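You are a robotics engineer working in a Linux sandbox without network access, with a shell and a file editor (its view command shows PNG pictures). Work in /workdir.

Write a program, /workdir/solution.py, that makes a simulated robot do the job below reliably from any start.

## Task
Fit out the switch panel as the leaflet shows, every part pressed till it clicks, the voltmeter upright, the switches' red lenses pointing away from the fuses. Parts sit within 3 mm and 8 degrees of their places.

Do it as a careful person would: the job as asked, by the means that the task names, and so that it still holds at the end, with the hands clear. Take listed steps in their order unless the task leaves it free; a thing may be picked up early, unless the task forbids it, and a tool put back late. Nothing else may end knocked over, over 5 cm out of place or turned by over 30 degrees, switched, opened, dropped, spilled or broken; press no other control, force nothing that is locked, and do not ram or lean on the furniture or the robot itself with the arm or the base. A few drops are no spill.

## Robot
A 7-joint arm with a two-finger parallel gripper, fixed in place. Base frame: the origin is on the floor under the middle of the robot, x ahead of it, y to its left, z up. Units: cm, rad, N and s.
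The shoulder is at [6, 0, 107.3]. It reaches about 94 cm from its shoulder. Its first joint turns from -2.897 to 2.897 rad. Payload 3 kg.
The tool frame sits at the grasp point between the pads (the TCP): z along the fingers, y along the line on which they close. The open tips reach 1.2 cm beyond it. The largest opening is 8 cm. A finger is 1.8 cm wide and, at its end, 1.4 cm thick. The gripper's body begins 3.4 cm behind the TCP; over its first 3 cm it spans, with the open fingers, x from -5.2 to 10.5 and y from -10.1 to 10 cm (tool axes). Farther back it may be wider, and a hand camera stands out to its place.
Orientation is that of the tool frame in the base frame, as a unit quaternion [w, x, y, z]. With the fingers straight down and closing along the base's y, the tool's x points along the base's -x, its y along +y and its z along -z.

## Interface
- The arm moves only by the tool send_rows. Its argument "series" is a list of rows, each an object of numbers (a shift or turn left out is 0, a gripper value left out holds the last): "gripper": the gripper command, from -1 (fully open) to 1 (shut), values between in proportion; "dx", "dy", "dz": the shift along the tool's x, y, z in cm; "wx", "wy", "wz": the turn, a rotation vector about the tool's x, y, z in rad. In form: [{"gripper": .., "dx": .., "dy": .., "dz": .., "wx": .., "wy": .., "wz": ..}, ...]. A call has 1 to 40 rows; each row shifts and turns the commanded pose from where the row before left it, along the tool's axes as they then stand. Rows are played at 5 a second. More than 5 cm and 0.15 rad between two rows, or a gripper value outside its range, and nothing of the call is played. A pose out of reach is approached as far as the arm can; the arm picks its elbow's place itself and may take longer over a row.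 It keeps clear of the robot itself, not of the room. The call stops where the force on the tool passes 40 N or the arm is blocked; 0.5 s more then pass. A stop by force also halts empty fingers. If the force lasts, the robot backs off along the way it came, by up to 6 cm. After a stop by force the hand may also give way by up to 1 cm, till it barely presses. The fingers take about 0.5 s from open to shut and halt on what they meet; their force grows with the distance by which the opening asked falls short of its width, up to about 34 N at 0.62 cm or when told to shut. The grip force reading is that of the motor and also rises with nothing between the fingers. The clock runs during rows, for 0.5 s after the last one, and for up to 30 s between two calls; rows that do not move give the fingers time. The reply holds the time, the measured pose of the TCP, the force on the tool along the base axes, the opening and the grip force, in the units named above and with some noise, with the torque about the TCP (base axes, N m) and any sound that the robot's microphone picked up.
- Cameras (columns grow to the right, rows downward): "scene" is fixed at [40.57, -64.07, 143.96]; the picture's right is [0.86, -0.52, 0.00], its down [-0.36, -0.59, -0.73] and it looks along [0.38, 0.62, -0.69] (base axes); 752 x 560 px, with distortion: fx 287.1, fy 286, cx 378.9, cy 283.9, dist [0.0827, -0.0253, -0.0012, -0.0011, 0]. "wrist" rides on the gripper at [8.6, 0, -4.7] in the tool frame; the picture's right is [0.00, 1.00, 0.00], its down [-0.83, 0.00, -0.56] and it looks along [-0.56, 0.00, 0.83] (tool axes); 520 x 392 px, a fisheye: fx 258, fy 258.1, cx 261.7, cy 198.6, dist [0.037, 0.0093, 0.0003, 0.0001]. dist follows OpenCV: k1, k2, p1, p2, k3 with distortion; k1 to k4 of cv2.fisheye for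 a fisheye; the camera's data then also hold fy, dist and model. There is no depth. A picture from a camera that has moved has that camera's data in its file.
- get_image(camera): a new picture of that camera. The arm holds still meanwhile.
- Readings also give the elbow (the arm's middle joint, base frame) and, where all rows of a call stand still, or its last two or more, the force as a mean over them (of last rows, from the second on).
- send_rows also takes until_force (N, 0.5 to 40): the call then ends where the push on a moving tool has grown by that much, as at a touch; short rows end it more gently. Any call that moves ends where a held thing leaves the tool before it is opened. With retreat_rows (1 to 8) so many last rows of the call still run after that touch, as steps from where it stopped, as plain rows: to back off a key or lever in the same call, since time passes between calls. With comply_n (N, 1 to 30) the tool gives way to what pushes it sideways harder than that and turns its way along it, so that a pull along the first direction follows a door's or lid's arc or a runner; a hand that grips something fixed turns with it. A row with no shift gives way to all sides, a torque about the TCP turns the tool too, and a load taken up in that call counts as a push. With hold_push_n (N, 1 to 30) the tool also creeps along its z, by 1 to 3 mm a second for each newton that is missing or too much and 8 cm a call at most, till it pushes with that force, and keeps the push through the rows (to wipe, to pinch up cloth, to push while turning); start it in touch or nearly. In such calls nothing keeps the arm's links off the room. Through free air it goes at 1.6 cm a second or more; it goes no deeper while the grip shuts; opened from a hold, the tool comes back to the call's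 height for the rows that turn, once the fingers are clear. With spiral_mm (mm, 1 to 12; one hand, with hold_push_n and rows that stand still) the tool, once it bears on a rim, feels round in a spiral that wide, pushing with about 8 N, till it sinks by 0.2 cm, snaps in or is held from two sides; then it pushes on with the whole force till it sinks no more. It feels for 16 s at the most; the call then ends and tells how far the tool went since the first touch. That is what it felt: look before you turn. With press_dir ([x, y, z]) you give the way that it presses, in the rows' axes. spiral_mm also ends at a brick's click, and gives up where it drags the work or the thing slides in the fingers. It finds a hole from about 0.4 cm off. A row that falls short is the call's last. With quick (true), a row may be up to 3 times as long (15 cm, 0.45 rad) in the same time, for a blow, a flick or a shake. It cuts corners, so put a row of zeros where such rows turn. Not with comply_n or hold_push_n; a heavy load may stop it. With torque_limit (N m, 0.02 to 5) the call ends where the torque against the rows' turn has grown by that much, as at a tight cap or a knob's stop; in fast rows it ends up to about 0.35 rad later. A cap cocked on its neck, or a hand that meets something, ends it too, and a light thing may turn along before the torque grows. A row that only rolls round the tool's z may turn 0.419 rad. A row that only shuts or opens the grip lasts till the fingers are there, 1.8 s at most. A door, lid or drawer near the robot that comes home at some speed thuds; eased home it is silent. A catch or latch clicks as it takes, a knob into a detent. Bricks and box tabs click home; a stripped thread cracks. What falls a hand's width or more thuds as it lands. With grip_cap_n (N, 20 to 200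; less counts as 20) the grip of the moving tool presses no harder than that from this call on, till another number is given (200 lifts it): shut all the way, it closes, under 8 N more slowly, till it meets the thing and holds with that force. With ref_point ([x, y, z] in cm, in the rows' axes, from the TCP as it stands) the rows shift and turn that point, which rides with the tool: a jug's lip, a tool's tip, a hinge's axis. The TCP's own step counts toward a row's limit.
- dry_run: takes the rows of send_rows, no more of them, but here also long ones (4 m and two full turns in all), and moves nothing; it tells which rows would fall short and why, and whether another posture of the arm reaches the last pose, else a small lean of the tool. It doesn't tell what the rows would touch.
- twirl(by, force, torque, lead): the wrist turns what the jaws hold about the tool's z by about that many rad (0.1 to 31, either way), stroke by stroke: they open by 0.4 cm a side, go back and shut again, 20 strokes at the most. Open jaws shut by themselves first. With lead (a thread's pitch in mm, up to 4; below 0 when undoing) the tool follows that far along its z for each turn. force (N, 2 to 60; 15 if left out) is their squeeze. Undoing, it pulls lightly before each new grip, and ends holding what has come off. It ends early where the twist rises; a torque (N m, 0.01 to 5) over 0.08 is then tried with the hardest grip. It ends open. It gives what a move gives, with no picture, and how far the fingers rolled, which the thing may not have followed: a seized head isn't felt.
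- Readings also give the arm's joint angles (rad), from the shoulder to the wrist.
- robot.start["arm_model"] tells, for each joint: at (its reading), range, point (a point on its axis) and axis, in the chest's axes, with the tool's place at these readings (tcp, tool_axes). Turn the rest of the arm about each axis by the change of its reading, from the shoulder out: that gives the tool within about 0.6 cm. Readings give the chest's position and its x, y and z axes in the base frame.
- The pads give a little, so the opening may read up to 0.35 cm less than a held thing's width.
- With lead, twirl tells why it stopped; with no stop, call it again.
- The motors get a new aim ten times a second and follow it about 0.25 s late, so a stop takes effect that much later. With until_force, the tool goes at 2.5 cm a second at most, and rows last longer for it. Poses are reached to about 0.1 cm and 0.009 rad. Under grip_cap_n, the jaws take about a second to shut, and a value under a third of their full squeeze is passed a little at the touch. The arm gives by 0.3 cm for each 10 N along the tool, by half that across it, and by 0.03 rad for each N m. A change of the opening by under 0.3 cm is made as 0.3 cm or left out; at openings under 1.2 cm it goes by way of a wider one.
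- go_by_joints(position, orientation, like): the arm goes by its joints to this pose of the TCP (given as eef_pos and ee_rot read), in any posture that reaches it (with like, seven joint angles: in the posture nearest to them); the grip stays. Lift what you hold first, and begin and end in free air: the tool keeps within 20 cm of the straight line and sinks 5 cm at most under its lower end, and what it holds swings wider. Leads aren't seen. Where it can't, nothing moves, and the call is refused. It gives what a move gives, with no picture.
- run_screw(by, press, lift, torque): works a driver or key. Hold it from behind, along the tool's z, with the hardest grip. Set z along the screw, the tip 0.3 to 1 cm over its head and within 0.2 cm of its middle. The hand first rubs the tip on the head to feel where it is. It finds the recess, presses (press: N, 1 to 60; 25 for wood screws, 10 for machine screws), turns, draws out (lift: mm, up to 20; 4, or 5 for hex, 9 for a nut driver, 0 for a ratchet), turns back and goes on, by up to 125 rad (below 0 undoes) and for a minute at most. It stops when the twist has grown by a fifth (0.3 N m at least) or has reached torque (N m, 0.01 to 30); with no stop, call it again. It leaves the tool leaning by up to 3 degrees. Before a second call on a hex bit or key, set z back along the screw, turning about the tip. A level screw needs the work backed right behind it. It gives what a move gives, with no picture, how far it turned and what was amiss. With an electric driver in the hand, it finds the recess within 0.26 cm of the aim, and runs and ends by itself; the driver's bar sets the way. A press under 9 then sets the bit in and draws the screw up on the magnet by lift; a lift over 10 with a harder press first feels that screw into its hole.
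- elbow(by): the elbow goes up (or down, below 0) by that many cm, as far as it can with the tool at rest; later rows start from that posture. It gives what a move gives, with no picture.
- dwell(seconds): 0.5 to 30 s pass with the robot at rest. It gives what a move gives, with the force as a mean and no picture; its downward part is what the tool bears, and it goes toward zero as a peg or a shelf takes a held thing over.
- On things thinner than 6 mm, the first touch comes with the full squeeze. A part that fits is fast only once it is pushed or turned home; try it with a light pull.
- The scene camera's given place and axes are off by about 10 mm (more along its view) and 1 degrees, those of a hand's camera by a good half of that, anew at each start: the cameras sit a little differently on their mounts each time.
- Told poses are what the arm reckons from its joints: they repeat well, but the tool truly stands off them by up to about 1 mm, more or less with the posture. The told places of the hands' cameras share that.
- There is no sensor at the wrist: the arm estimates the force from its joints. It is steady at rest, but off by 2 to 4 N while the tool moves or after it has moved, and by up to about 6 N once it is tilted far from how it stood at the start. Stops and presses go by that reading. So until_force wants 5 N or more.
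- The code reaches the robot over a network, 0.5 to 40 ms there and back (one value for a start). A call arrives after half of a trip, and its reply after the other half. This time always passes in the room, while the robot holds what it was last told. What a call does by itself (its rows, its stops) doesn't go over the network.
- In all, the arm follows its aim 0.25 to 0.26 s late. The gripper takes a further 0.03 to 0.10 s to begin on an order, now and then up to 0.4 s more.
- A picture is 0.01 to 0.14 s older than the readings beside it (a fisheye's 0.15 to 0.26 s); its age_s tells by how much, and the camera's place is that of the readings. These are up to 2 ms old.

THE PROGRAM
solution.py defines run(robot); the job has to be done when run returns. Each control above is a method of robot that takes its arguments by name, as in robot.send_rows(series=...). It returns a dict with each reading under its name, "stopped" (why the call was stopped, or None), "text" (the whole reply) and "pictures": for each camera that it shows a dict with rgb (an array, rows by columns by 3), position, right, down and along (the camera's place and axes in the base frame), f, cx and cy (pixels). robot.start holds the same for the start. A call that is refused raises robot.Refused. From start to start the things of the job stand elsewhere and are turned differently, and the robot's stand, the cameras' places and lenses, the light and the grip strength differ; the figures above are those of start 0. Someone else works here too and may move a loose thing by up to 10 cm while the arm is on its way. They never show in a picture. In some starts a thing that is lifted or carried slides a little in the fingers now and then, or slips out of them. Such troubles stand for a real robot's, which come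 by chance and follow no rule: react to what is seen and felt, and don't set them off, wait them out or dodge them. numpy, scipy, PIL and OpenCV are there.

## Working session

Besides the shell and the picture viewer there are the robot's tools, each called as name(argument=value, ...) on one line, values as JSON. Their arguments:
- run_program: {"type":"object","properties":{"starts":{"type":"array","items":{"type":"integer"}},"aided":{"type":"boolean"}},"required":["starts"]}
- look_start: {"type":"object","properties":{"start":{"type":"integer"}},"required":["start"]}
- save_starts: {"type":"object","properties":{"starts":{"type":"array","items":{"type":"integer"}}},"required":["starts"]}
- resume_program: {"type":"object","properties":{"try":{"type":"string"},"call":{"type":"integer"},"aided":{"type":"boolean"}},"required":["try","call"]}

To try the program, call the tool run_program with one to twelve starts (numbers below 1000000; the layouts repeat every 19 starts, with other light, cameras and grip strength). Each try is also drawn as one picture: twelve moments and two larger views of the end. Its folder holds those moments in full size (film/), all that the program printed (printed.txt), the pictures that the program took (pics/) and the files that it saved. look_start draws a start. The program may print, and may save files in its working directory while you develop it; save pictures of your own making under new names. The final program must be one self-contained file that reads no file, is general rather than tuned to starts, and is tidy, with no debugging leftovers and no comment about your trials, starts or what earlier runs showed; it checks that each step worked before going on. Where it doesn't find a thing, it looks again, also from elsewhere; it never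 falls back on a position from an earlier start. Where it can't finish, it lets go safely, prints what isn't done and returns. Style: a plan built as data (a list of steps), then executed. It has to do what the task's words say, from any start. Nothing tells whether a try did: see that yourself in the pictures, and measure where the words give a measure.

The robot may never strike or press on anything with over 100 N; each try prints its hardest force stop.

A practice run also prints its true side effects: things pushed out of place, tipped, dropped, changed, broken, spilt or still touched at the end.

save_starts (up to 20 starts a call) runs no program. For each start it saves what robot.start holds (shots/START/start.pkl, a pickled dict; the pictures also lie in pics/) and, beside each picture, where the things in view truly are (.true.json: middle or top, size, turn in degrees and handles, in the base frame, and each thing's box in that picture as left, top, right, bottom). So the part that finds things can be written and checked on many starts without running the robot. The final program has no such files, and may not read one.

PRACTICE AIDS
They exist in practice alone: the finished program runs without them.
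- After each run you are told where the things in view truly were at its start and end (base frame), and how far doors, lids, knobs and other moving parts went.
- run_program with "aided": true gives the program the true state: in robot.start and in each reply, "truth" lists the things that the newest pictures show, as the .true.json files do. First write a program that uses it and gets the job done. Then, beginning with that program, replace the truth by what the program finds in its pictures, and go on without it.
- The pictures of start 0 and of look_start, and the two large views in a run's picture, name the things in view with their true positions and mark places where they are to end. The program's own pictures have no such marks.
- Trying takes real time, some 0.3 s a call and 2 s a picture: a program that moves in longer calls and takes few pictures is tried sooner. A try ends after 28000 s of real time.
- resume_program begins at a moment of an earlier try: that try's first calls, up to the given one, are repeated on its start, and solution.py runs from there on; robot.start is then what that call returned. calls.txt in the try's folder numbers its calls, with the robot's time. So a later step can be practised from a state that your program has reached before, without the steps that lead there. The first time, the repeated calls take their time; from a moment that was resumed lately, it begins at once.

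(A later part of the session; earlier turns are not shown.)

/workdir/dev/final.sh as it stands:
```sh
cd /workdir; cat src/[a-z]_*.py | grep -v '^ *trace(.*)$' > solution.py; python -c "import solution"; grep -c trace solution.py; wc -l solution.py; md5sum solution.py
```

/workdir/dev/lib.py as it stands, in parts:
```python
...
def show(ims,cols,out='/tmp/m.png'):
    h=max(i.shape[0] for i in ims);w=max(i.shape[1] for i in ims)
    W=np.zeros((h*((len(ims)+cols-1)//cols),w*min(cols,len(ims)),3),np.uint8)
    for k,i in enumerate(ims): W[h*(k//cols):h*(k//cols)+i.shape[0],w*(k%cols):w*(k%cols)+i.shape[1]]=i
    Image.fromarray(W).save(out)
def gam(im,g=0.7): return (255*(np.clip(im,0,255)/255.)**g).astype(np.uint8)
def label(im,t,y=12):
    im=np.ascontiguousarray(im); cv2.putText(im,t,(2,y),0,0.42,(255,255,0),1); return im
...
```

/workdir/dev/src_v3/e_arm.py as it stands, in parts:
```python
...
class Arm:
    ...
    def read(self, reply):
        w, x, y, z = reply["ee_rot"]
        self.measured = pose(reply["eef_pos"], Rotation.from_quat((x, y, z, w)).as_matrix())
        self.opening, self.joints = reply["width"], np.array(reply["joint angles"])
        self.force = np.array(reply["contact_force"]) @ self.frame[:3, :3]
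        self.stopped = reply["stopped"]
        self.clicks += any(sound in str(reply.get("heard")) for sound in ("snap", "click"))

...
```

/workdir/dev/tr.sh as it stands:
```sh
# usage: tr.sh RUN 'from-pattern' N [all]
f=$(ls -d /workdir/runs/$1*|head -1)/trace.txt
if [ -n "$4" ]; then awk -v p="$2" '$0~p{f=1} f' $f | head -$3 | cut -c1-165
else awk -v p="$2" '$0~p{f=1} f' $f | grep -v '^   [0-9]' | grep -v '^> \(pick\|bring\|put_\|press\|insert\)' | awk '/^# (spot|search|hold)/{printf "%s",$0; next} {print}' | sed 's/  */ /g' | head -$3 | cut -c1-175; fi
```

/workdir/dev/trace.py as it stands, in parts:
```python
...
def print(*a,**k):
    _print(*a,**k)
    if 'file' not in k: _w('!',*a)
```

```bash
cd /workdir; sh dev/tr.sh 061_start20007 'approach fuse cover' 160 | grep -v '^# \(touch\|pressed\)' | cut -c1-150
```

```text
> approach fuse cover
# plan fuse cover final w2.72 o4.12 rough False merit 4.2 pick [44. 0. 0.] place [0. 0. 0.] at [ 3.2 -3.4 4.3] hold [0. 0. 2.3]
# spot fuse cover [sup 1.0 col 1.03 edge 0.88 exp 1.00] [ 6.53 -14.68 1.24] yaw 44.8 true-est [-0.15 -0.2 -0.04] tyaw 44 tilt 0
# spot fuse cover [sup 1.2 col 1.19 edge 1.04 exp 1.00] [ 6.46 -14.74 1.24] yaw 44.8 true-est [-0.08 -0.14 -0.04] tyaw 44 tilt 0
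# spot fuse cover [sup 0.8 col 0.78 edge 0.63 exp 1.00] [ 6.33 -14.67 1.24] yaw 44.8 true-est [ 0.05 -0.21 -0.04] tyaw 44 tilt 0
! error 0.5
# hold fuse cover [ 3.15 -3.35 8.72] yaw 0.2 true-est [-0.69 -0.04 0.08] tyaw 0 tilt 0 
 [ 2.91 -3.35 8.66] yaw 0.2 true-est [-0.45 -0.03 0.14] tyaw 0 tilt 0 0.61 [ 0.23 0. 0.06 -0.69]
# felt 0.00 0.40 [-0.02 -0.15] 0
# pushed 0.31 0
! Setback: the fuse cover doesn't enter its seat.
> recover
> approach fuse cover
# plan fuse cover final w2.72 o4.12 rough False merit 4.0 pick [45. 0. 0.] place [0. 0. 0.] at [ 3.2 -3.4 4.3] hold [0. 0. 2.3]
# spot fuse cover [sup 1.1 col 1.05 edge 0.90 exp 1.00] [ 6.59 -14.53 1.24] yaw 45.5 true-est [-0.22 -0.25 -0.04] tyaw 45 tilt 0
# spot fuse cover [sup 1.2 col 1.20 edge 1.05 exp 1.00] [ 6.33 -14.74 1.24] yaw 45.5 true-est [ 0.04 -0.04 -0.04] tyaw 45 tilt 0
# spot fuse cover [sup 0.9 col 0.90 edge 0.75 exp 1.00] [ 6.33 -14.67 1.24] yaw 44.8 true-est [ 0.04 -0.11 -0.04] tyaw 45 tilt 0
! error -0.55
# hold fuse cover [ 3.24 -3.37 8.89] yaw 0.3 true-est [ 0.52 -0.02 0.01] tyaw 0 tilt 0 
 [ 3.1 -3.37 8.9 ] yaw 0.3 true-est [ 0.67 -0.02 0. ] tyaw 0 tilt 0 0.51 [ 0.13 -0. -0.01 -0.75]
# felt 0.00 0.37 [ 0.27 -0.12] 0
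# pushed 0.35 0
! Setback: the fuse cover doesn't enter its seat.
> recover
> approach fuse cover
# plan fuse cover final w2.72 o4.12 rough False merit 4.2 pick [45. 0. 0.] place [0. 0. 0.] at [ 3.2 -3.4 4.3] hold [0. 0. 2.3]
# spot fuse cover [sup 1.0 col 1.03 edge 0.88 exp 1.00] [ 6.39 -14.47 1.24] yaw 44.8 true-est [-0.12 -0.21 -0.04] tyaw 44 tilt 0
# spot fuse cover [sup 1.2 col 1.23 edge 1.08 exp 1.00] [ 6.26 -14.66 1.24] yaw 44.8 true-est [ 0.01 -0.02 -0.04] tyaw 44 tilt 0
# spot fuse cover [sup 1.1 col 1.09 edge 0.94 exp 1.00] [ 6.26 -14.6 1.24] yaw 44.0 true-est [ 0.01 -0.08 -0.04] tyaw 44 tilt 0
! error 0.5
# hold fuse cover [ 3.16 -3.39 8.86] yaw 0.1 true-est [-0.6 -0.09 0.04] tyaw 0 tilt 0 
 [ 3. -3.39 8.74] yaw 0.1 true-est [-0.44 -0.09 0.16] tyaw 0 tilt 0 0.68 [ 0.13 -0. 0.13 -1.92]
# felt 0.30 0.43 [ 0.06 -0.17] 0
# pushed 0.38 0
! Setback: the fuse cover doesn't enter its seat.
> recover
> approach fuse cover
# plan fuse cover final w2.72 o4.12 rough False merit 3.9 pick [44. 0. 0.] place [0. 0. 0.] at [ 3.2 -3.4 4.3] hold [0. 0. 2.3]
# spot fuse cover [sup 1.1 col 1.07 edge 0.92 exp 1.00] [ 6.34 -14.48 1.24] yaw 44.0 true-est [-0.17 -0.2 -0.04] tyaw 44 tilt 0
# spot fuse cover [sup 1.2 col 1.17 edge 1.02 exp 1.00] [ 6.14 -14.61 1.24] yaw 44.0 true-est [ 0.03 -0.07 -0.04] tyaw 44 tilt 0
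# spot fuse cover [sup 0.9 col 0.92 edge 0.77 exp 1.00] [ 6.14 -14.61 1.24] yaw 43.2 true-est [ 0.03 -0.07 -0.04] tyaw 44 tilt 0
# hold fuse cover [ 3.21 -3.39 8.76] yaw 0.1 true-est [-0.05 0.01 0.04] tyaw 0 tilt 0 
 [ 3.25 -3.4 8.64] yaw 0.1 true-est [-0.09 0.01 0.16] tyaw 0 tilt 0 0.56 [-0.08 0. 0.12 -1.92]
# felt -0.30 0.32 [-0.51 -0.12] 0
# pushed 0.29 0
! Setback: the fuse cover doesn't enter its seat.
> recover
> approach fuse cover
# plan fuse cover final w2.72 o4.12 rough False merit 4.0 pick [44. 0. 0.] place [0. 0. 0.] at [ 3.2 -3.4 4.3] hold [0. 0. 2.3]
# spot fuse cover [sup 1.0 col 1.04 edge 0.89 exp 1.00] [ 6.26 -14.29 1.24] yaw 44.0 true-est [-0.19 -0.29 -0.04] tyaw 44 tilt 0
# spot fuse cover [sup 1.2 col 1.21 edge 1.06 exp 1.00] [ 6.06 -14.49 1.24] yaw 44.0 true-est [ 0.01 -0.09 -0.04] tyaw 44 tilt 0
# spot fuse cover [sup 1.0 col 1.03 edge 0.88 exp 1.00] [ 5.99 -14.49 1.24] yaw 44.0 true-est [ 0.08 -0.09 -0.04] tyaw 44 tilt 0
# hold fuse cover [ 3.19 -3.33 8.72] yaw -0.0 true-est [-0.03 -0.05 0.08] tyaw 0 tilt 0 
 [ 3.14 -3.33 8.65] yaw -0.0 true-est [ 0.02 -0.05 0.15] tyaw 0 tilt 0 0.57 [-0.01 -0. 0.07 -2.83]
# felt 0.00 0.13 [ 0.01 -0.16] 0
# pushed -0.04 1
# inspect blue fuse 0.13; red fuse 0.27; orange fuse 0.23;
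! The panel is fitted out.
! unfitted [] calls 434 cpu 32
```

```bash
cd /workdir; sh dev/final.sh; python /tmp/c.py; cp solution.py dev/final_v3.py; rm -rf dev/src_v3; cp -r src dev/src_v3
```

```text
0
1745 solution.py
a85356d490e4374dd35e0bd7733b5dfb  solution.py
unused def run
undefined set()
0 34 130
[]
```

run_program(starts=[21000,21001,21002,21003,21004,21005,21006,21007,21008,21009])

```text
start 21000: the program ran to its end; ended at 1254 s after 885 calls; force stops 1, the hardest at 40 N; side effects: none; picture: runs/062_start21000/film.png
truly, at the start (base frame, cm): battery voltmeter middle [36.9, 62.2, 75.4], turned 39.0 degrees; round charger middle [18.3, 48.1, 75.7], turned 67.0 degrees; yellow rocker switch middle [49.3, 18.3, 75.2], turned 159.0 degrees; green rocker switch middle [61.2, 28.1, 75.2], turned 131.0 degrees; white rocker switch middle [67.0, 33.5, 75.2], turned -47.0 degrees; orange blade fuse middle [42.4, 72.1, 74.3], turned 117.0 degrees; red blade fuse middle [51.8, 53.5, 74.3], turned 179.0 degrees; blue blade fuse middle [57.1, 18.7, 74.3], turned 44.0 degrees; clear fuse cover middle [33.4, 29.0, 75.2], turned 127.0 degrees; black dust cap middle [28.4, 55.3, 75.0], turned 70.0 degrees
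truly, at the end (base frame, cm): battery voltmeter middle [43.4, 48.1, 77.7], turned -45.0 degrees; yellow rocker switch middle [47.1, 43.9, 77.9], turned -45.0 degrees; green rocker switch middle [49.9, 41.1, 77.9], turned -45.0 degrees; white rocker switch middle [52.8, 38.3, 77.9], turned -45.0 degrees; orange blade fuse middle [43.0, 39.8, 79.5], turned -45.0 degrees; red blade fuse middle [45.8, 37.0, 79.4], turned -45.0 degrees; blue blade fuse middle [48.7, 34.2, 79.4], turned -45.0 degrees; clear fuse cover middle [45.8, 37.0, 79.6], turned -45.0 degrees; black dust cap middle [39.7, 44.4, 79.4], turned 62.0 degrees; switch panel fascia middle [46.0, 41.7, 78.2], turned -45.0 degrees; leaflet middle [71.4, 59.4, 87.3], turned -31.0 degrees; swivel spout middle [11.5, 57.4, 79.3], turned -45.0 degrees; walnut wedge middle [73.0, 12.9, 75.1], turned 45.0 degrees; walnut wedge middle [79.3, 19.2, 75.1], turned 45.0 degrees
Setback: the red fuse doesn't click.
Setback: the red fuse doesn't click.
The panel is fitted out.

start 21001: the program ran to its end; ended at 883 s after 651 calls; force stops 0; side effects: none; picture: runs/062_start21001/film.png
truly, at the start (base frame, cm): battery voltmeter middle [3.9, 61.4, 75.4], turned 39.0 degrees; round charger middle [-3.6, 68.4, 75.7], turned -83.0 degrees; yellow rocker switch middle [27.0, 72.6, 75.2], turned 128.0 degrees; green rocker switch middle [46.9, 47.4, 75.2], turned 52.0 degrees; white rocker switch middle [44.4, 57.6, 75.2], turned -157.0 degrees; orange blade fuse middle [20.1, 74.2, 74.3], turned 93.0 degrees; red blade fuse middle [24.7, 50.3, 74.3], turned 177.0 degrees; blue blade fuse middle [2.1, 52.7, 74.3], turned 113.0 degrees; clear fuse cover middle [33.6, 45.6, 75.2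], turned 12.0 degrees; black dust cap middle [-3.3, 53.2, 75.0], turned -78.0 degrees; swivel spout middle [-12.5, 48.7, 79.3], turned 0.0 degrees; red inlet valve middle [-18.0, 51.0, 76.0], turned 0.0 degrees; yellow outlet valve middle [-23.0, 51.0, 76.0], turned 0.0 degrees; black riser middle [-19.0, 62.0, 76.6], turned 0.0 degrees; switch panel fascia middle [23.0, 62.0, 78.2], turned 0.0 degrees
truly, at the end (base frame, cm): battery voltmeter middle [16.6, 64.7, 77.7], turned 0.0 degrees; yellow rocker switch middle [22.2, 64.4, 77.9], turned 0.0 degrees; green rocker switch middle [26.2, 64.4, 77.9], turned 0.0 degrees; white rocker switch middle [30.2, 64.4, 77.9], turned 0.0 degrees; orange blade fuse middle [22.2, 58.6, 79.4], turned 0.0 degrees; red blade fuse middle [26.2, 58.6, 79.4], turned 0.0 degrees; blue blade fuse middle [30.3, 58.6, 79.4], turned -1.0 degrees; clear fuse cover middle [26.2, 58.6, 79.6], turned 0.0 degrees; black dust cap middle [16.6, 59.5, 79.4], turned -88.0 degrees; switch panel fascia middle [23.0, 62.0, 78.2], turned 0.0 degrees; leaflet middle [22.9, 92.3, 87.3], turned -4.0 degrees; swivel spout middle [-12.5, 48.7, 79.3], turned 0.0 degrees; walnut wedge middle [62.5, 60.7, 75.1], turned 90.0 degrees; walnut wedge middle [62.5, 69.7, 75.1], turned 90.0 degrees
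Setback: the arm was stopped on its way (stopped in row 14: the held thing left the tool; the commanded pose is now the measured one).
The panel is fitted out.

start 21002: the program ran to its end; ended at 1117 s after 829 calls; force stops 0; side effects: none; picture: runs/062_start21002/film.png
truly, at the start (base frame, cm): battery voltmeter middle [69.3, 20.7, 75.4], turned -18.0 degrees; round charger middle [59.6, 19.5, 75.7], turned 105.0 degrees; yellow rocker switch middle [62.5, -23.5, 75.2], turned 133.0 degrees; green rocker switch middle [69.6, -30.7, 75.2], turned 64.0 degrees; white rocker switch middle [69.9, -23.4, 75.2], turned -74.0 degrees; orange blade fuse middle [69.6, 15.2, 74.3], turned 83.0 degrees; red blade fuse middle [64.0, 3.5, 74.4], turned -91.0 degrees; blue blade fuse middle [75.8, 11.3, 74.5], turned -96.0 degrees; clear fuse cover middle [59.4, -11.4, 75.2], turned -103.0 degrees; black dust cap middle [53.7, 0.1, 75.0], turned 166.0 degrees; swivel spout middle [58.7, 32.5, 79.3], turned -90.0 degrees
truly, at the end (base frame, cm): battery voltmeter middle [74.7, 3.4, 77.7], turned -90.0 degrees; yellow rocker switch middle [74.4, -2.2, 77.9], turned -90.0 degrees; green rocker switch middle [74.4, -6.2, 77.9], turned -90.0 degrees; white rocker switch middle [74.4, -10.2, 77.9], turned -90.0 degrees; orange blade fuse middle [68.6, -2.2, 79.4], turned -90.0 degrees; red blade fuse middle [68.6, -6.2, 79.4], turned -90.0 degrees; blue blade fuse middle [68.6, -10.2, 79.4], turned -90.0 degrees; clear fuse cover middle [68.6, -6.2, 79.6], turned -90.0 degrees; black dust cap middle [69.5, 3.4, 79.4], turned 164.0 degrees; switch panel fascia middle [72.0, -3.0, 78.2], turned -90.0 degrees; leaflet middle [92.0, -4.8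, 87.3], turned -89.0 degrees; swivel spout middle [58.7, 32.5, 79.3], turned -90.0 degrees; walnut wedge middle [70.7, -42.5, 75.1], turned 0.0 degrees; walnut wedge middle [79.7, -42.5, 75.1], turned 0.0 degrees
Setback: the orange fuse doesn't enter its seat.
Setback: the arm was stopped on its way (stopped in row 7: the held thing left the tool; the commanded pose is now the measured one).
The panel is fitted out.

start 21003: the program ran to its end; ended at 1243 s after 944 calls; force stops 0; side effects: none; picture: runs/062_start21003/film.png
truly, at the start (base frame, cm): battery voltmeter middle [4.7, 78.4, 75.4], turned -76.0 degrees; round charger middle [26.2, 45.9, 75.7], turned 94.0 degrees; yellow rocker switch middle [45.2, 39.6, 75.2], turned -135.0 degrees; green rocker switch middle [48.2, 46.2, 75.2], turned -68.0 degrees; white rocker switch middle [40.4, 28.9, 75.2], turned 1.0 degrees; orange blade fuse middle [31.3, 72.8, 74.3], turned -166.0 degrees; red blade fuse middle [44.9, 55.4, 74.3], turned -65.0 degrees; blue blade fuse middle [6.2, 61.0, 74.3], turned -175.0 degrees; clear fuse cover middle [31.3, 35.7, 75.2], turned 124.0 degrees; black dust cap middle [17.4, 74.2, 75.0], turned -64.0 degrees; switch panel fascia middle [31.8, 55.9, 78.2], turned -45.0 degrees; walnut wedge middle [58.8, 27.0, 75.1], turned 45.0 degrees; black divider middle [66.1, 25.8, 77.6], turned 45.0 degrees; walnut wedge middle [65.2, 33.4, 75.1], turned 45.0 degrees; birch side panel middle [70.0, 21.9, 79.5], turned 45.0 degrees
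truly, at the end (base frame, cm): battery voltmeter middle [29.2, 62.3, 77.7], turned -45.0 degrees; yellow rocker switch middle [32.9, 58.1, 77.9], turned -45.0 degrees; green rocker switch middle [35.8, 55.3, 77.9], turned -45.0 degrees; white rocker switch middle [38.6, 52.5, 77.9], turned -45.0 degrees; orange blade fuse middle [28.8, 54.0, 79.5], turned 136.0 degrees; red blade fuse middle [31.7, 51.2, 79.5], turned -44.0 degrees; blue blade fuse middle [34.5, 48.4, 79.5], turned -45.0 degrees; clear fuse cover middle [31.7, 51.2, 79.6], turned 135.0 degrees; black dust cap middle [25.5, 58.6, 79.4], turned -63.0 degrees; switch panel fascia middle [31.8, 55.9, 78.2], turned -45.0 degrees; leaflet middle [42.6, 84.6, 87.3], turned -43.0 degrees; swivel spout middle [-2.7, 71.6, 79.3], turned -45.0 degrees; walnut wedge middle [58.8, 27.0, 75.1], turned 45.0 degrees; walnut wedge middle [65.2, 33.4, 75.1], turned 45.0 degrees
Setback: the orange fuse doesn't click.
Setback: the orange fuse is nowhere to be seen.
Setback: the orange fuse is nowhere to be seen.
The panel is fitted out.

start 21004: the program ran to its end; ended at 848 s after 594 calls; force stops 0; side effects: none; picture: runs/062_start21004/film.png
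truly, at the start (base frame, cm): battery voltmeter middle [67.6, 20.0, 75.4], turned -8.0 degrees; round charger middle [86.7, -11.3, 75.7], turned -152.0 degrees; yellow rocker switch middle [59.4, -15.7, 75.2], turned -76.0 degrees; green rocker switch middle [71.3, -34.0, 75.2], turned -30.0 degrees; white rocker switch middle [81.2, -27.6, 75.2], turned 151.0 degrees; orange blade fuse middle [66.6, -28.5, 74.3], turned -175.0 degrees; red blade fuse middle [56.6, -10.0, 74.3], turned -158.0 degrees; blue blade fuse middle [76.5, 14.1, 74.3], turned 78.0 degrees; clear fuse cover middle [60.7, -38.1, 75.2], turned 130.0 degrees; black dust cap middle [84.1, 2.6, 75.0], turned 55.0 degrees
truly, at the end (base frame, cm): battery voltmeter middle [74.7, -1.6, 77.7], turned -91.0 degrees; yellow rocker switch middle [74.4, -7.2, 77.9], turned -90.0 degrees; green rocker switch middle [74.4, -11.2, 77.9], turned -90.0 degrees; white rocker switch middle [74.4, -15.2, 77.9], turned -90.0 degrees; orange blade fuse middle [68.6, -7.2, 79.5], turned -90.0 degrees; red blade fuse middle [68.6, -11.2, 79.5], turned -91.0 degrees; blue blade fuse middle [68.6, -15.3, 79.4], turned -90.0 degrees; clear fuse cover middle [68.6, -11.2, 79.6], turned 89.0 degrees; black dust cap middle [69.5, -1.6, 79.4], turned 56.0 degrees; switch panel fascia middle [72.0, -8.0, 78.2], turned -90.0 degrees; leaflet middle [101.4, -3.2, 87.3], turned -91.0 degrees; swivel spout middle [58.7, 27.5, 79.3], turned -90.0 degrees; walnut wedge middle [70.7, -47.5, 75.1], turned 0.0 degrees; walnut wedge middle [79.7, -47.5, 75.1], turned 0.0 degrees
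The panel is fitted out.

start 21005: the program ran to its end; ended at 781 s after 547 calls; force stops 0; side effects: none; picture: runs/062_start21005/film.png
truly, at the start (base frame, cm): battery voltmeter middle [22.1, 49.9, 75.4], turned -166.0 degrees; round charger middle [39.3, 64.8, 75.7], turned 114.0 degrees; yellow rocker switch middle [54.8, 50.2, 75.2], turned -47.0 degrees; green rocker switch middle [74.5, 36.4, 75.2], turned 93.0 degrees; white rocker switch middle [66.7, 24.1, 75.2], turned -1.0 degrees; orange blade fuse middle [17.4, 53.5, 74.3], turned 173.0 degrees; red blade fuse middle [39.8, 58.2, 74.3], turned 7.0 degrees; blue blade fuse middle [55.3, 24.2, 74.3], turned 60.0 degrees; clear fuse cover middle [29.8, 56.4, 75.2], turned 174.0 degrees; black dust cap middle [19.9, 62.0, 75.0], turned 28.0 degrees; switch panel fascia middle [46.0, 41.7, 78.2], turned -45.0 degrees; walnut wedge middle [73.0, 12.9, 75.1], turned 45.0 degrees
truly, at the end (base frame, cm): battery voltmeter middle [43.3, 48.1, 77.7], turned -45.0 degrees; yellow rocker switch middle [47.1, 43.9, 77.9], turned -45.0 degrees; green rocker switch middle [49.9, 41.1, 77.9], turned -45.0 degrees; white rocker switch middle [52.7, 38.3, 77.9], turned -45.0 degrees; orange blade fuse middle [42.9, 39.9, 79.5], turned -45.0 degrees; red blade fuse middle [45.8, 37.0, 79.4], turned -45.0 degrees; blue blade fuse middle [48.6, 34.2, 79.4], turned -45.0 degrees; clear fuse cover middle [45.8, 37.0, 79.6], turned 135.0 degrees; black dust cap middle [39.6, 44.4, 79.4], turned 104.0 degrees; switch panel fascia middle [45.9, 41.7, 78.2], turned -45.0 degrees; leaflet middle [59.8, 68.3, 87.3], turned -51.0 degrees; swivel spout middle [11.5, 57.4, 79.3],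 turned -45.0 degrees; walnut wedge middle [73.0, 12.9, 75.1], turned 45.0 degrees; walnut wedge middle [79.3, 19.2, 75.1], turned 45.0 degrees
Setback: the fingers closed to 0.0 cm on the dust cap.
The panel is fitted out.

start 21006: the program ran to its end; ended at 1140 s after 878 calls; force stops 0; side effects: none; picture: runs/062_start21006/film.png
truly, at the start (base frame, cm): battery voltmeter middle [81.4, 18.6, 75.4], turned -43.0 degrees; round charger middle [79.2, 30.8, 75.7], turned 132.0 degrees; yellow rocker switch middle [80.9, -15.4, 75.2], turned -81.0 degrees; green rocker switch middle [58.5, -12.9, 75.2], turned -78.0 degrees; white rocker switch middle [85.9, -6.2, 75.2], turned -54.0 degrees; orange blade fuse middle [58.4, -3.1, 74.3], turned 116.0 degrees; red blade fuse middle [63.7, 22.1, 74.3], turned -46.0 degrees; blue blade fuse middle [59.9, 28.3, 74.3], turned 0.0 degrees; clear fuse cover middle [55.4, -24.8, 75.2], turned 111.0 degrees; black dust cap middle [53.1, 15.4, 75.0], turned 33.0 degrees; switch panel fascia middle [72.0, 2.0, 78.2], turned -90.0 degrees
truly, at the end (base frame, cm): battery voltmeter middle [74.7, 8.4, 77.7], turned -90.0 degrees; yellow rocker switch middle [74.4, 2.8, 77.9], turned -90.0 degrees; green rocker switch middle [74.4, -1.2, 77.9], turned -90.0 degrees; white rocker switch middle [74.4, -5.2, 77.9], turned -90.0 degrees; orange blade fuse middle [68.6, 2.8, 79.5], turned -90.0 degrees; red blade fuse middle [68.6, -1.1, 79.4], turned -90.0 degrees; blue blade fuse middle [68.6, -5.2, 79.4], turned -89.0 degrees; clear fuse cover middle [68.6, -1.2, 79.6], turned 90.0 degrees; black dust cap middle [69.5, 8.4, 79.4], turned 32.0 degrees; switch panel fascia middle [72.0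, 2.0, 78.2], turned -90.0 degrees; leaflet middle [100.9, -2.6, 87.3], turned -93.0 degrees; swivel spout middle [58.7, 37.5, 79.3], turned -90.0 degrees; walnut wedge middle [70.7, -37.5, 75.1], turned 0.0 degrees; walnut wedge middle [79.7, -37.5, 75.1], turned 0.0 degrees
Setback: the blue fuse doesn't enter its seat.
Setback: the orange fuse doesn't enter its seat.
The panel is fitted out.

start 21007: the program ran to its end; ended at 817 s after 624 calls; force stops 0; side effects: none; picture: runs/062_start21007/film.png
truly, at the start (base frame, cm): battery voltmeter middle [34.5, 60.2, 75.4], turned -23.0 degrees; round charger middle [28.2, 67.6, 75.7], turned 106.0 degrees; yellow rocker switch middle [41.6, 19.9, 75.2], turned -109.0 degrees; green rocker switch middle [58.1, 45.7, 75.2], turned 133.0 degrees; white rocker switch middle [58.0, 26.0, 75.2], turned -128.0 degrees; orange blade fuse middle [55.5, 17.5, 74.3], turned -170.0 degrees; red blade fuse middle [25.8, 35.5, 74.3], turned 77.0 degrees; blue blade fuse middle [38.4, 67.7, 74.3], turned 148.0 degrees; clear fuse cover middle [44.7, 24.8, 75.2], turned -39.0 degrees; black dust cap middle [30.8, 30.6, 75.0], turned 2.0 degrees; switch panel fascia middle [46.0, 41.7, 78.2], turned -45.0 degrees
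truly, at the end (base frame, cm): battery voltmeter middle [43.3, 48.2, 77.7], turned -45.0 degrees; yellow rocker switch middle [47.0, 44.0, 77.9], turned -45.0 degrees; green rocker switch middle [49.9, 41.2, 77.9], turned -45.0 degrees; white rocker switch middle [52.7, 38.3, 77.9], turned -45.0 degrees; orange blade fuse middle [43.0, 39.9, 79.4], turned -45.0 degrees; red blade fuse middle [45.8, 37.0, 79.4], turned -45.0 degrees; blue blade fuse middle [48.6, 34.2, 79.4], turned -45.0 degrees; clear fuse cover middle [45.8, 37.1, 79.6], turned -45.0 degrees; black dust cap middle [39.6, 44.5, 79.4], turned 2.0 degrees; switch panel fascia middle [45.9, 41.7, 78.2], turned -45.0 degrees; leaflet middle [58.8, 66.9, 87.3], turned -48.0 degrees; swivel spout middle [11.5, 57.4, 79.3], turned -45.0 degrees; walnut wedge middle [73.0, 12.9, 75.1], turned 45.0 degrees; walnut wedge middle [79.3, 19.2, 75.1], turned 45.0 degrees
Setback: the arm was stopped on its way (stopped in row 4: the held thing left the tool; the commanded pose is now the measured one).
The panel is fitted out.

start 21008: the program ran to its end; ended at 799 s after 585 calls; force stops 0; side effects: none; picture: runs/062_start21008/film.png
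truly, at the start (base frame, cm): battery voltmeter middle [41.4, 26.6, 75.4], turned -57.0 degrees; round charger middle [30.1, 41.7, 75.7], turned -177.0 degrees; yellow rocker switch middle [71.7, 23.2, 75.2], turned 107.0 degrees; green rocker switch middle [53.6, 26.3, 75.2], turned -98.0 degrees; white rocker switch middle [80.9, 33.6, 75.2], turned 137.0 degrees; orange blade fuse middle [37.0, 46.2, 74.3], turned -112.0 degrees; red blade fuse middle [36.1, 33.1, 74.3], turned -82.0 degrees; blue blade fuse middle [68.8, 41.8, 74.3], turned -81.0 degrees; clear fuse cover middle [58.9, 14.7, 75.2], turned -70.0 degrees; black dust cap middle [30.3, 58.5, 75.0], turned -64.0 degrees; switch panel fascia middle [56.6, 38.2, 78.2], turned -45.0 degrees; swivel spout middle [22.1, 53.9, 79.3], turned -45.0 degrees
truly, at the end (base frame, cm): battery voltmeter middle [54.0, 44.6, 77.7], turned -45.0 degrees; yellow rocker switch middle [57.7, 40.4, 77.9], turned -45.0 degrees; green rocker switch middle [60.5, 37.6, 77.9], turned -45.0 degrees; white rocker switch middle [63.4, 34.7, 77.9], turned -45.0 degrees; orange blade fuse middle [53.6, 36.3, 79.4], turned -45.0 degrees; red blade fuse middle [56.4, 33.5, 79.5], turned -44.0 degrees; blue blade fuse middle [59.3, 30.6, 79.4], turned -44.0 degrees; clear fuse cover middle [56.4, 33.5, 79.6], turned 135.0 degrees; black dust cap middle [50.3, 40.9, 79.4], turned -67.0 degrees; switch panel fascia middle [56.6, 38.1, 78.2], turned -45.0 degrees; leaflet middle [64.0, 65.3, 87.3], turned -47.0 degrees; swivel spout middle [22.1, 53.9, 79.3], turned -45.0 degrees; walnut wedge middle [83.6, 9.3, 75.1], turned 45.0 degrees; walnut wedge middle [89.9, 15.7, 75.1], turned 45.0 degrees
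The panel is fitted out.

start 21009: the program ran to its end; ended at 752 s after 563 calls; force stops 0; side effects: none; picture: runs/062_start21009/film.png
truly, at the start (base frame, cm): battery voltmeter middle [2.2, 57.6, 75.4], turned 12.0 degrees; round charger middle [-7.6, 58.5, 75.7], turned -8.0 degrees; yellow rocker switch middle [49.6, 58.4, 75.2], turned 100.0 degrees; green rocker switch middle [41.9, 53.8, 75.2], turned -24.0 degrees; white rocker switch middle [40.8, 46.4, 75.2], turned -4.0 degrees; orange blade fuse middle [33.3, 43.7, 74.3], turned 134.0 degrees; red blade fuse middle [11.8, 42.4, 74.3], turned 128.0 degrees; blue blade fuse middle [16.0, 72.8, 74.3], turned 95.0 degrees; clear fuse cover middle [25.8, 72.6, 75.2], turned 15.0 degrees; black dust cap middle [1.3, 49.1, 75.0], turned -151.0 degrees
truly, at the end (base frame, cm): battery voltmeter middle [16.6, 64.7, 77.7], turned 0.0 degrees; yellow rocker switch middle [22.2, 64.4, 77.9], turned 0.0 degrees; green rocker switch middle [26.2, 64.4, 77.9], turned 0.0 degrees; white rocker switch middle [30.2, 64.4, 77.9], turned 0.0 degrees; orange blade fuse middle [22.1, 58.6, 79.5], turned 0.0 degrees; red blade fuse middle [26.1, 58.6, 79.4], turned 0.0 degrees; blue blade fuse middle [30.1, 58.6, 79.4], turned 0.0 degrees; clear fuse cover middle [26.2, 58.6, 79.6], turned 0.0 degrees; black dust cap middle [16.6, 59.5, 79.4], turned -152.0 degrees; switch panel fascia middle [23.0, 62.0, 78.2], turned 0.0 degrees; leaflet middle [13.3, 90.0, 87.3], turned 3.0 degrees; swivel spout middle [-12.5, 48.7, 79.3], turned 0.0 degrees; walnut wedge middle [62.5, 60.7, 75.1], turned 90.0 degrees; walnut wedge middle [62.5, 69.7, 75.1], turned 90.0 degrees
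The panel is fitted out.
```

```bash
cd /workdir; grep -n -i 'force on the tool passed\|passed 40\|blocked\|thud\|left the tool' runs/062_start2100[03]/calls.txt | cut -c1-220 | head -20; head -c 600 runs/062_start21003/calls.txt; ls runs/062_start21003/pics | wc -l; ls runs/062_start21000/pics | wc -l
```

```text
1 1.0 s send_rows
2 1.1 s get_image
3 2.7 s dry_run
4 5.1 s send_rows
5 6.0 s send_rows
6 6.0 s get_image
7 6.5 s dry_run
8 8.6 s send_rows
9 9.6 s send_rows
10 9.6 s get_image
11 9.9 s dry_run
12 13.2 s send_rows
13 14.2 s send_rows
14 14.2 s get_image
15 14.4 s dry_run
16 19.0 s send_rows
17 19.9 s send_rows
18 19.9 s get_image
19 20.2 s dry_run
20 24.7 s send_rows
21 25.7 s send_rows
22 25.7 s get_image
23 25.9 s dry_run
24 29.3 s send_rows
25 30.2 s send_rows
26 30.3 s get_image
27 30.4 s dry_run
28 32.3 s send_rows
29 33.2 s send_rows
30 33.3 s get_image
31 33.5 s dry_run
32 35.6 s send_r210
142
```

View /workdir/runs/062_start21003/film.png

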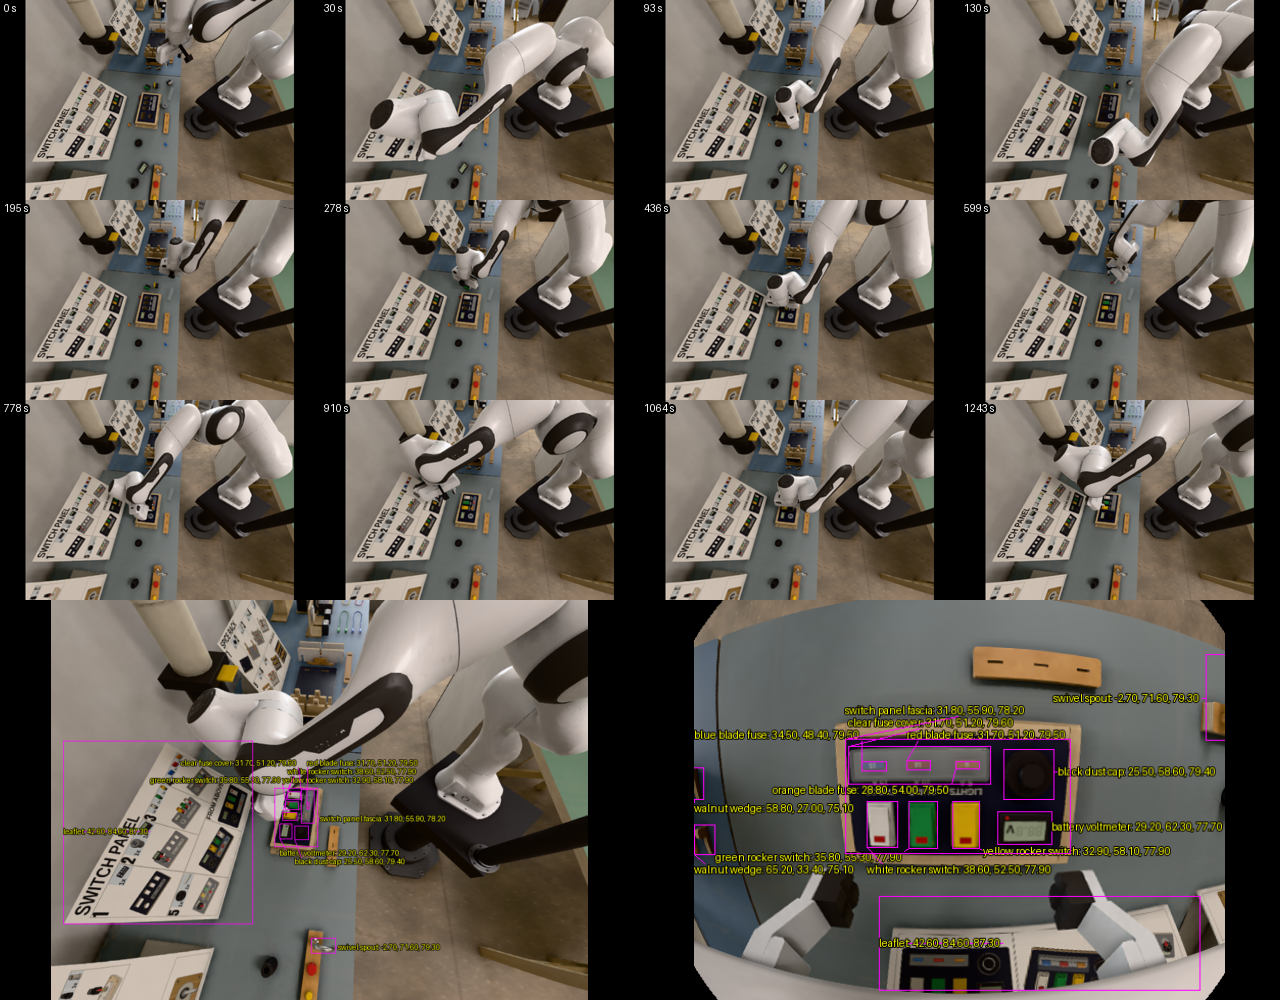

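```bash
cd /workdir; python - <<'E'
exec(open('dev/lib.py').read())
d='runs/062_start21003'
calls=[l.split() for l in open(d+'/calls.txt') if 'get_image' in l]
files=sorted(glob.glob(d+'/pics/*.png'),key=lambda f:int(os.path.basename(f).split('_')[0]))
files=files[len(files)-len(calls):]
print([(os.path.basename(f)[:3],c[0],c[1]) for f,c in zip(files,calls) if 700<float(c[1])<1150])
sel=[(f,c) for f,c in zip(files,calls) if 740<float(c[1])<830][:12]
show([label(gam(np.array(Image.open(f).convert('RGB'))[::-1,::-1]),os.path.basename(f)[:3]+' t'+c[1]) for f,c in sel],4)
E
```

```text
[('581', '535', '724.4'), ('643', '595', '800.0'), ('647', '599', '806.1'), ('651', '603', '812.2'), ('655', '607', '816.6'), ('660', '611', '821.1'), ('664', '615', '825.5'), ('668', '619', '830.1'), ('672', '623', '834.0'), ('676', '627', '839.0'), ('680', '631', '844.9'), ('684', '635', '849.7'), ('688', '639', '854.0'), ('692', '643', '858.1'), ('696', '647', '861.9'), ('701', '651', '866.4'), ('705', '655', '871.4'), ('709', '659', '879.4'), ('713', '663', '885.1'), ('717', '667', '890.2'), ('721', '671', '894.9'), ('725', '675', '899.2'), ('729', '679', '904.2'), ('734', '683', '909.7'), ('739', '688', '916.4'), ('743', '692', '923.9'), ('747', '696', '931.8'), ('751', '700', '936.0'), ('755', '704', '940.8'), ('759', '708', '945.2'), ('763', '712', '949.7'), ('767', '716', '954.1'), ('772', '720', '961.2'), ('776', '724', '966.7'), ('780', '728', '970.5'), ('784', '732', '974.6'), ('788', '736', '978.6'), ('792', '740', '982.2'), ('796', '744', '986.2'), ('800', '748', '991.1'), ('804', '752', '998.9'), ('808', '756', '1004.1'), ('812', '760', '1009.1'), ('817', '764', '1013.5'), ('821', '768', '1017.7'), ('825', '772', '1023.3'), ('829', '776', '1028.8'), ('834', '781', '1036.0'), ('838',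 '785', '1043.4'), ('842', '789', '1048.9'), ('846', '793', '1053.8'), ('850', '797', '1059.4'), ('871', '817', '1082.7'), ('888', '834', '1106.7')]
```

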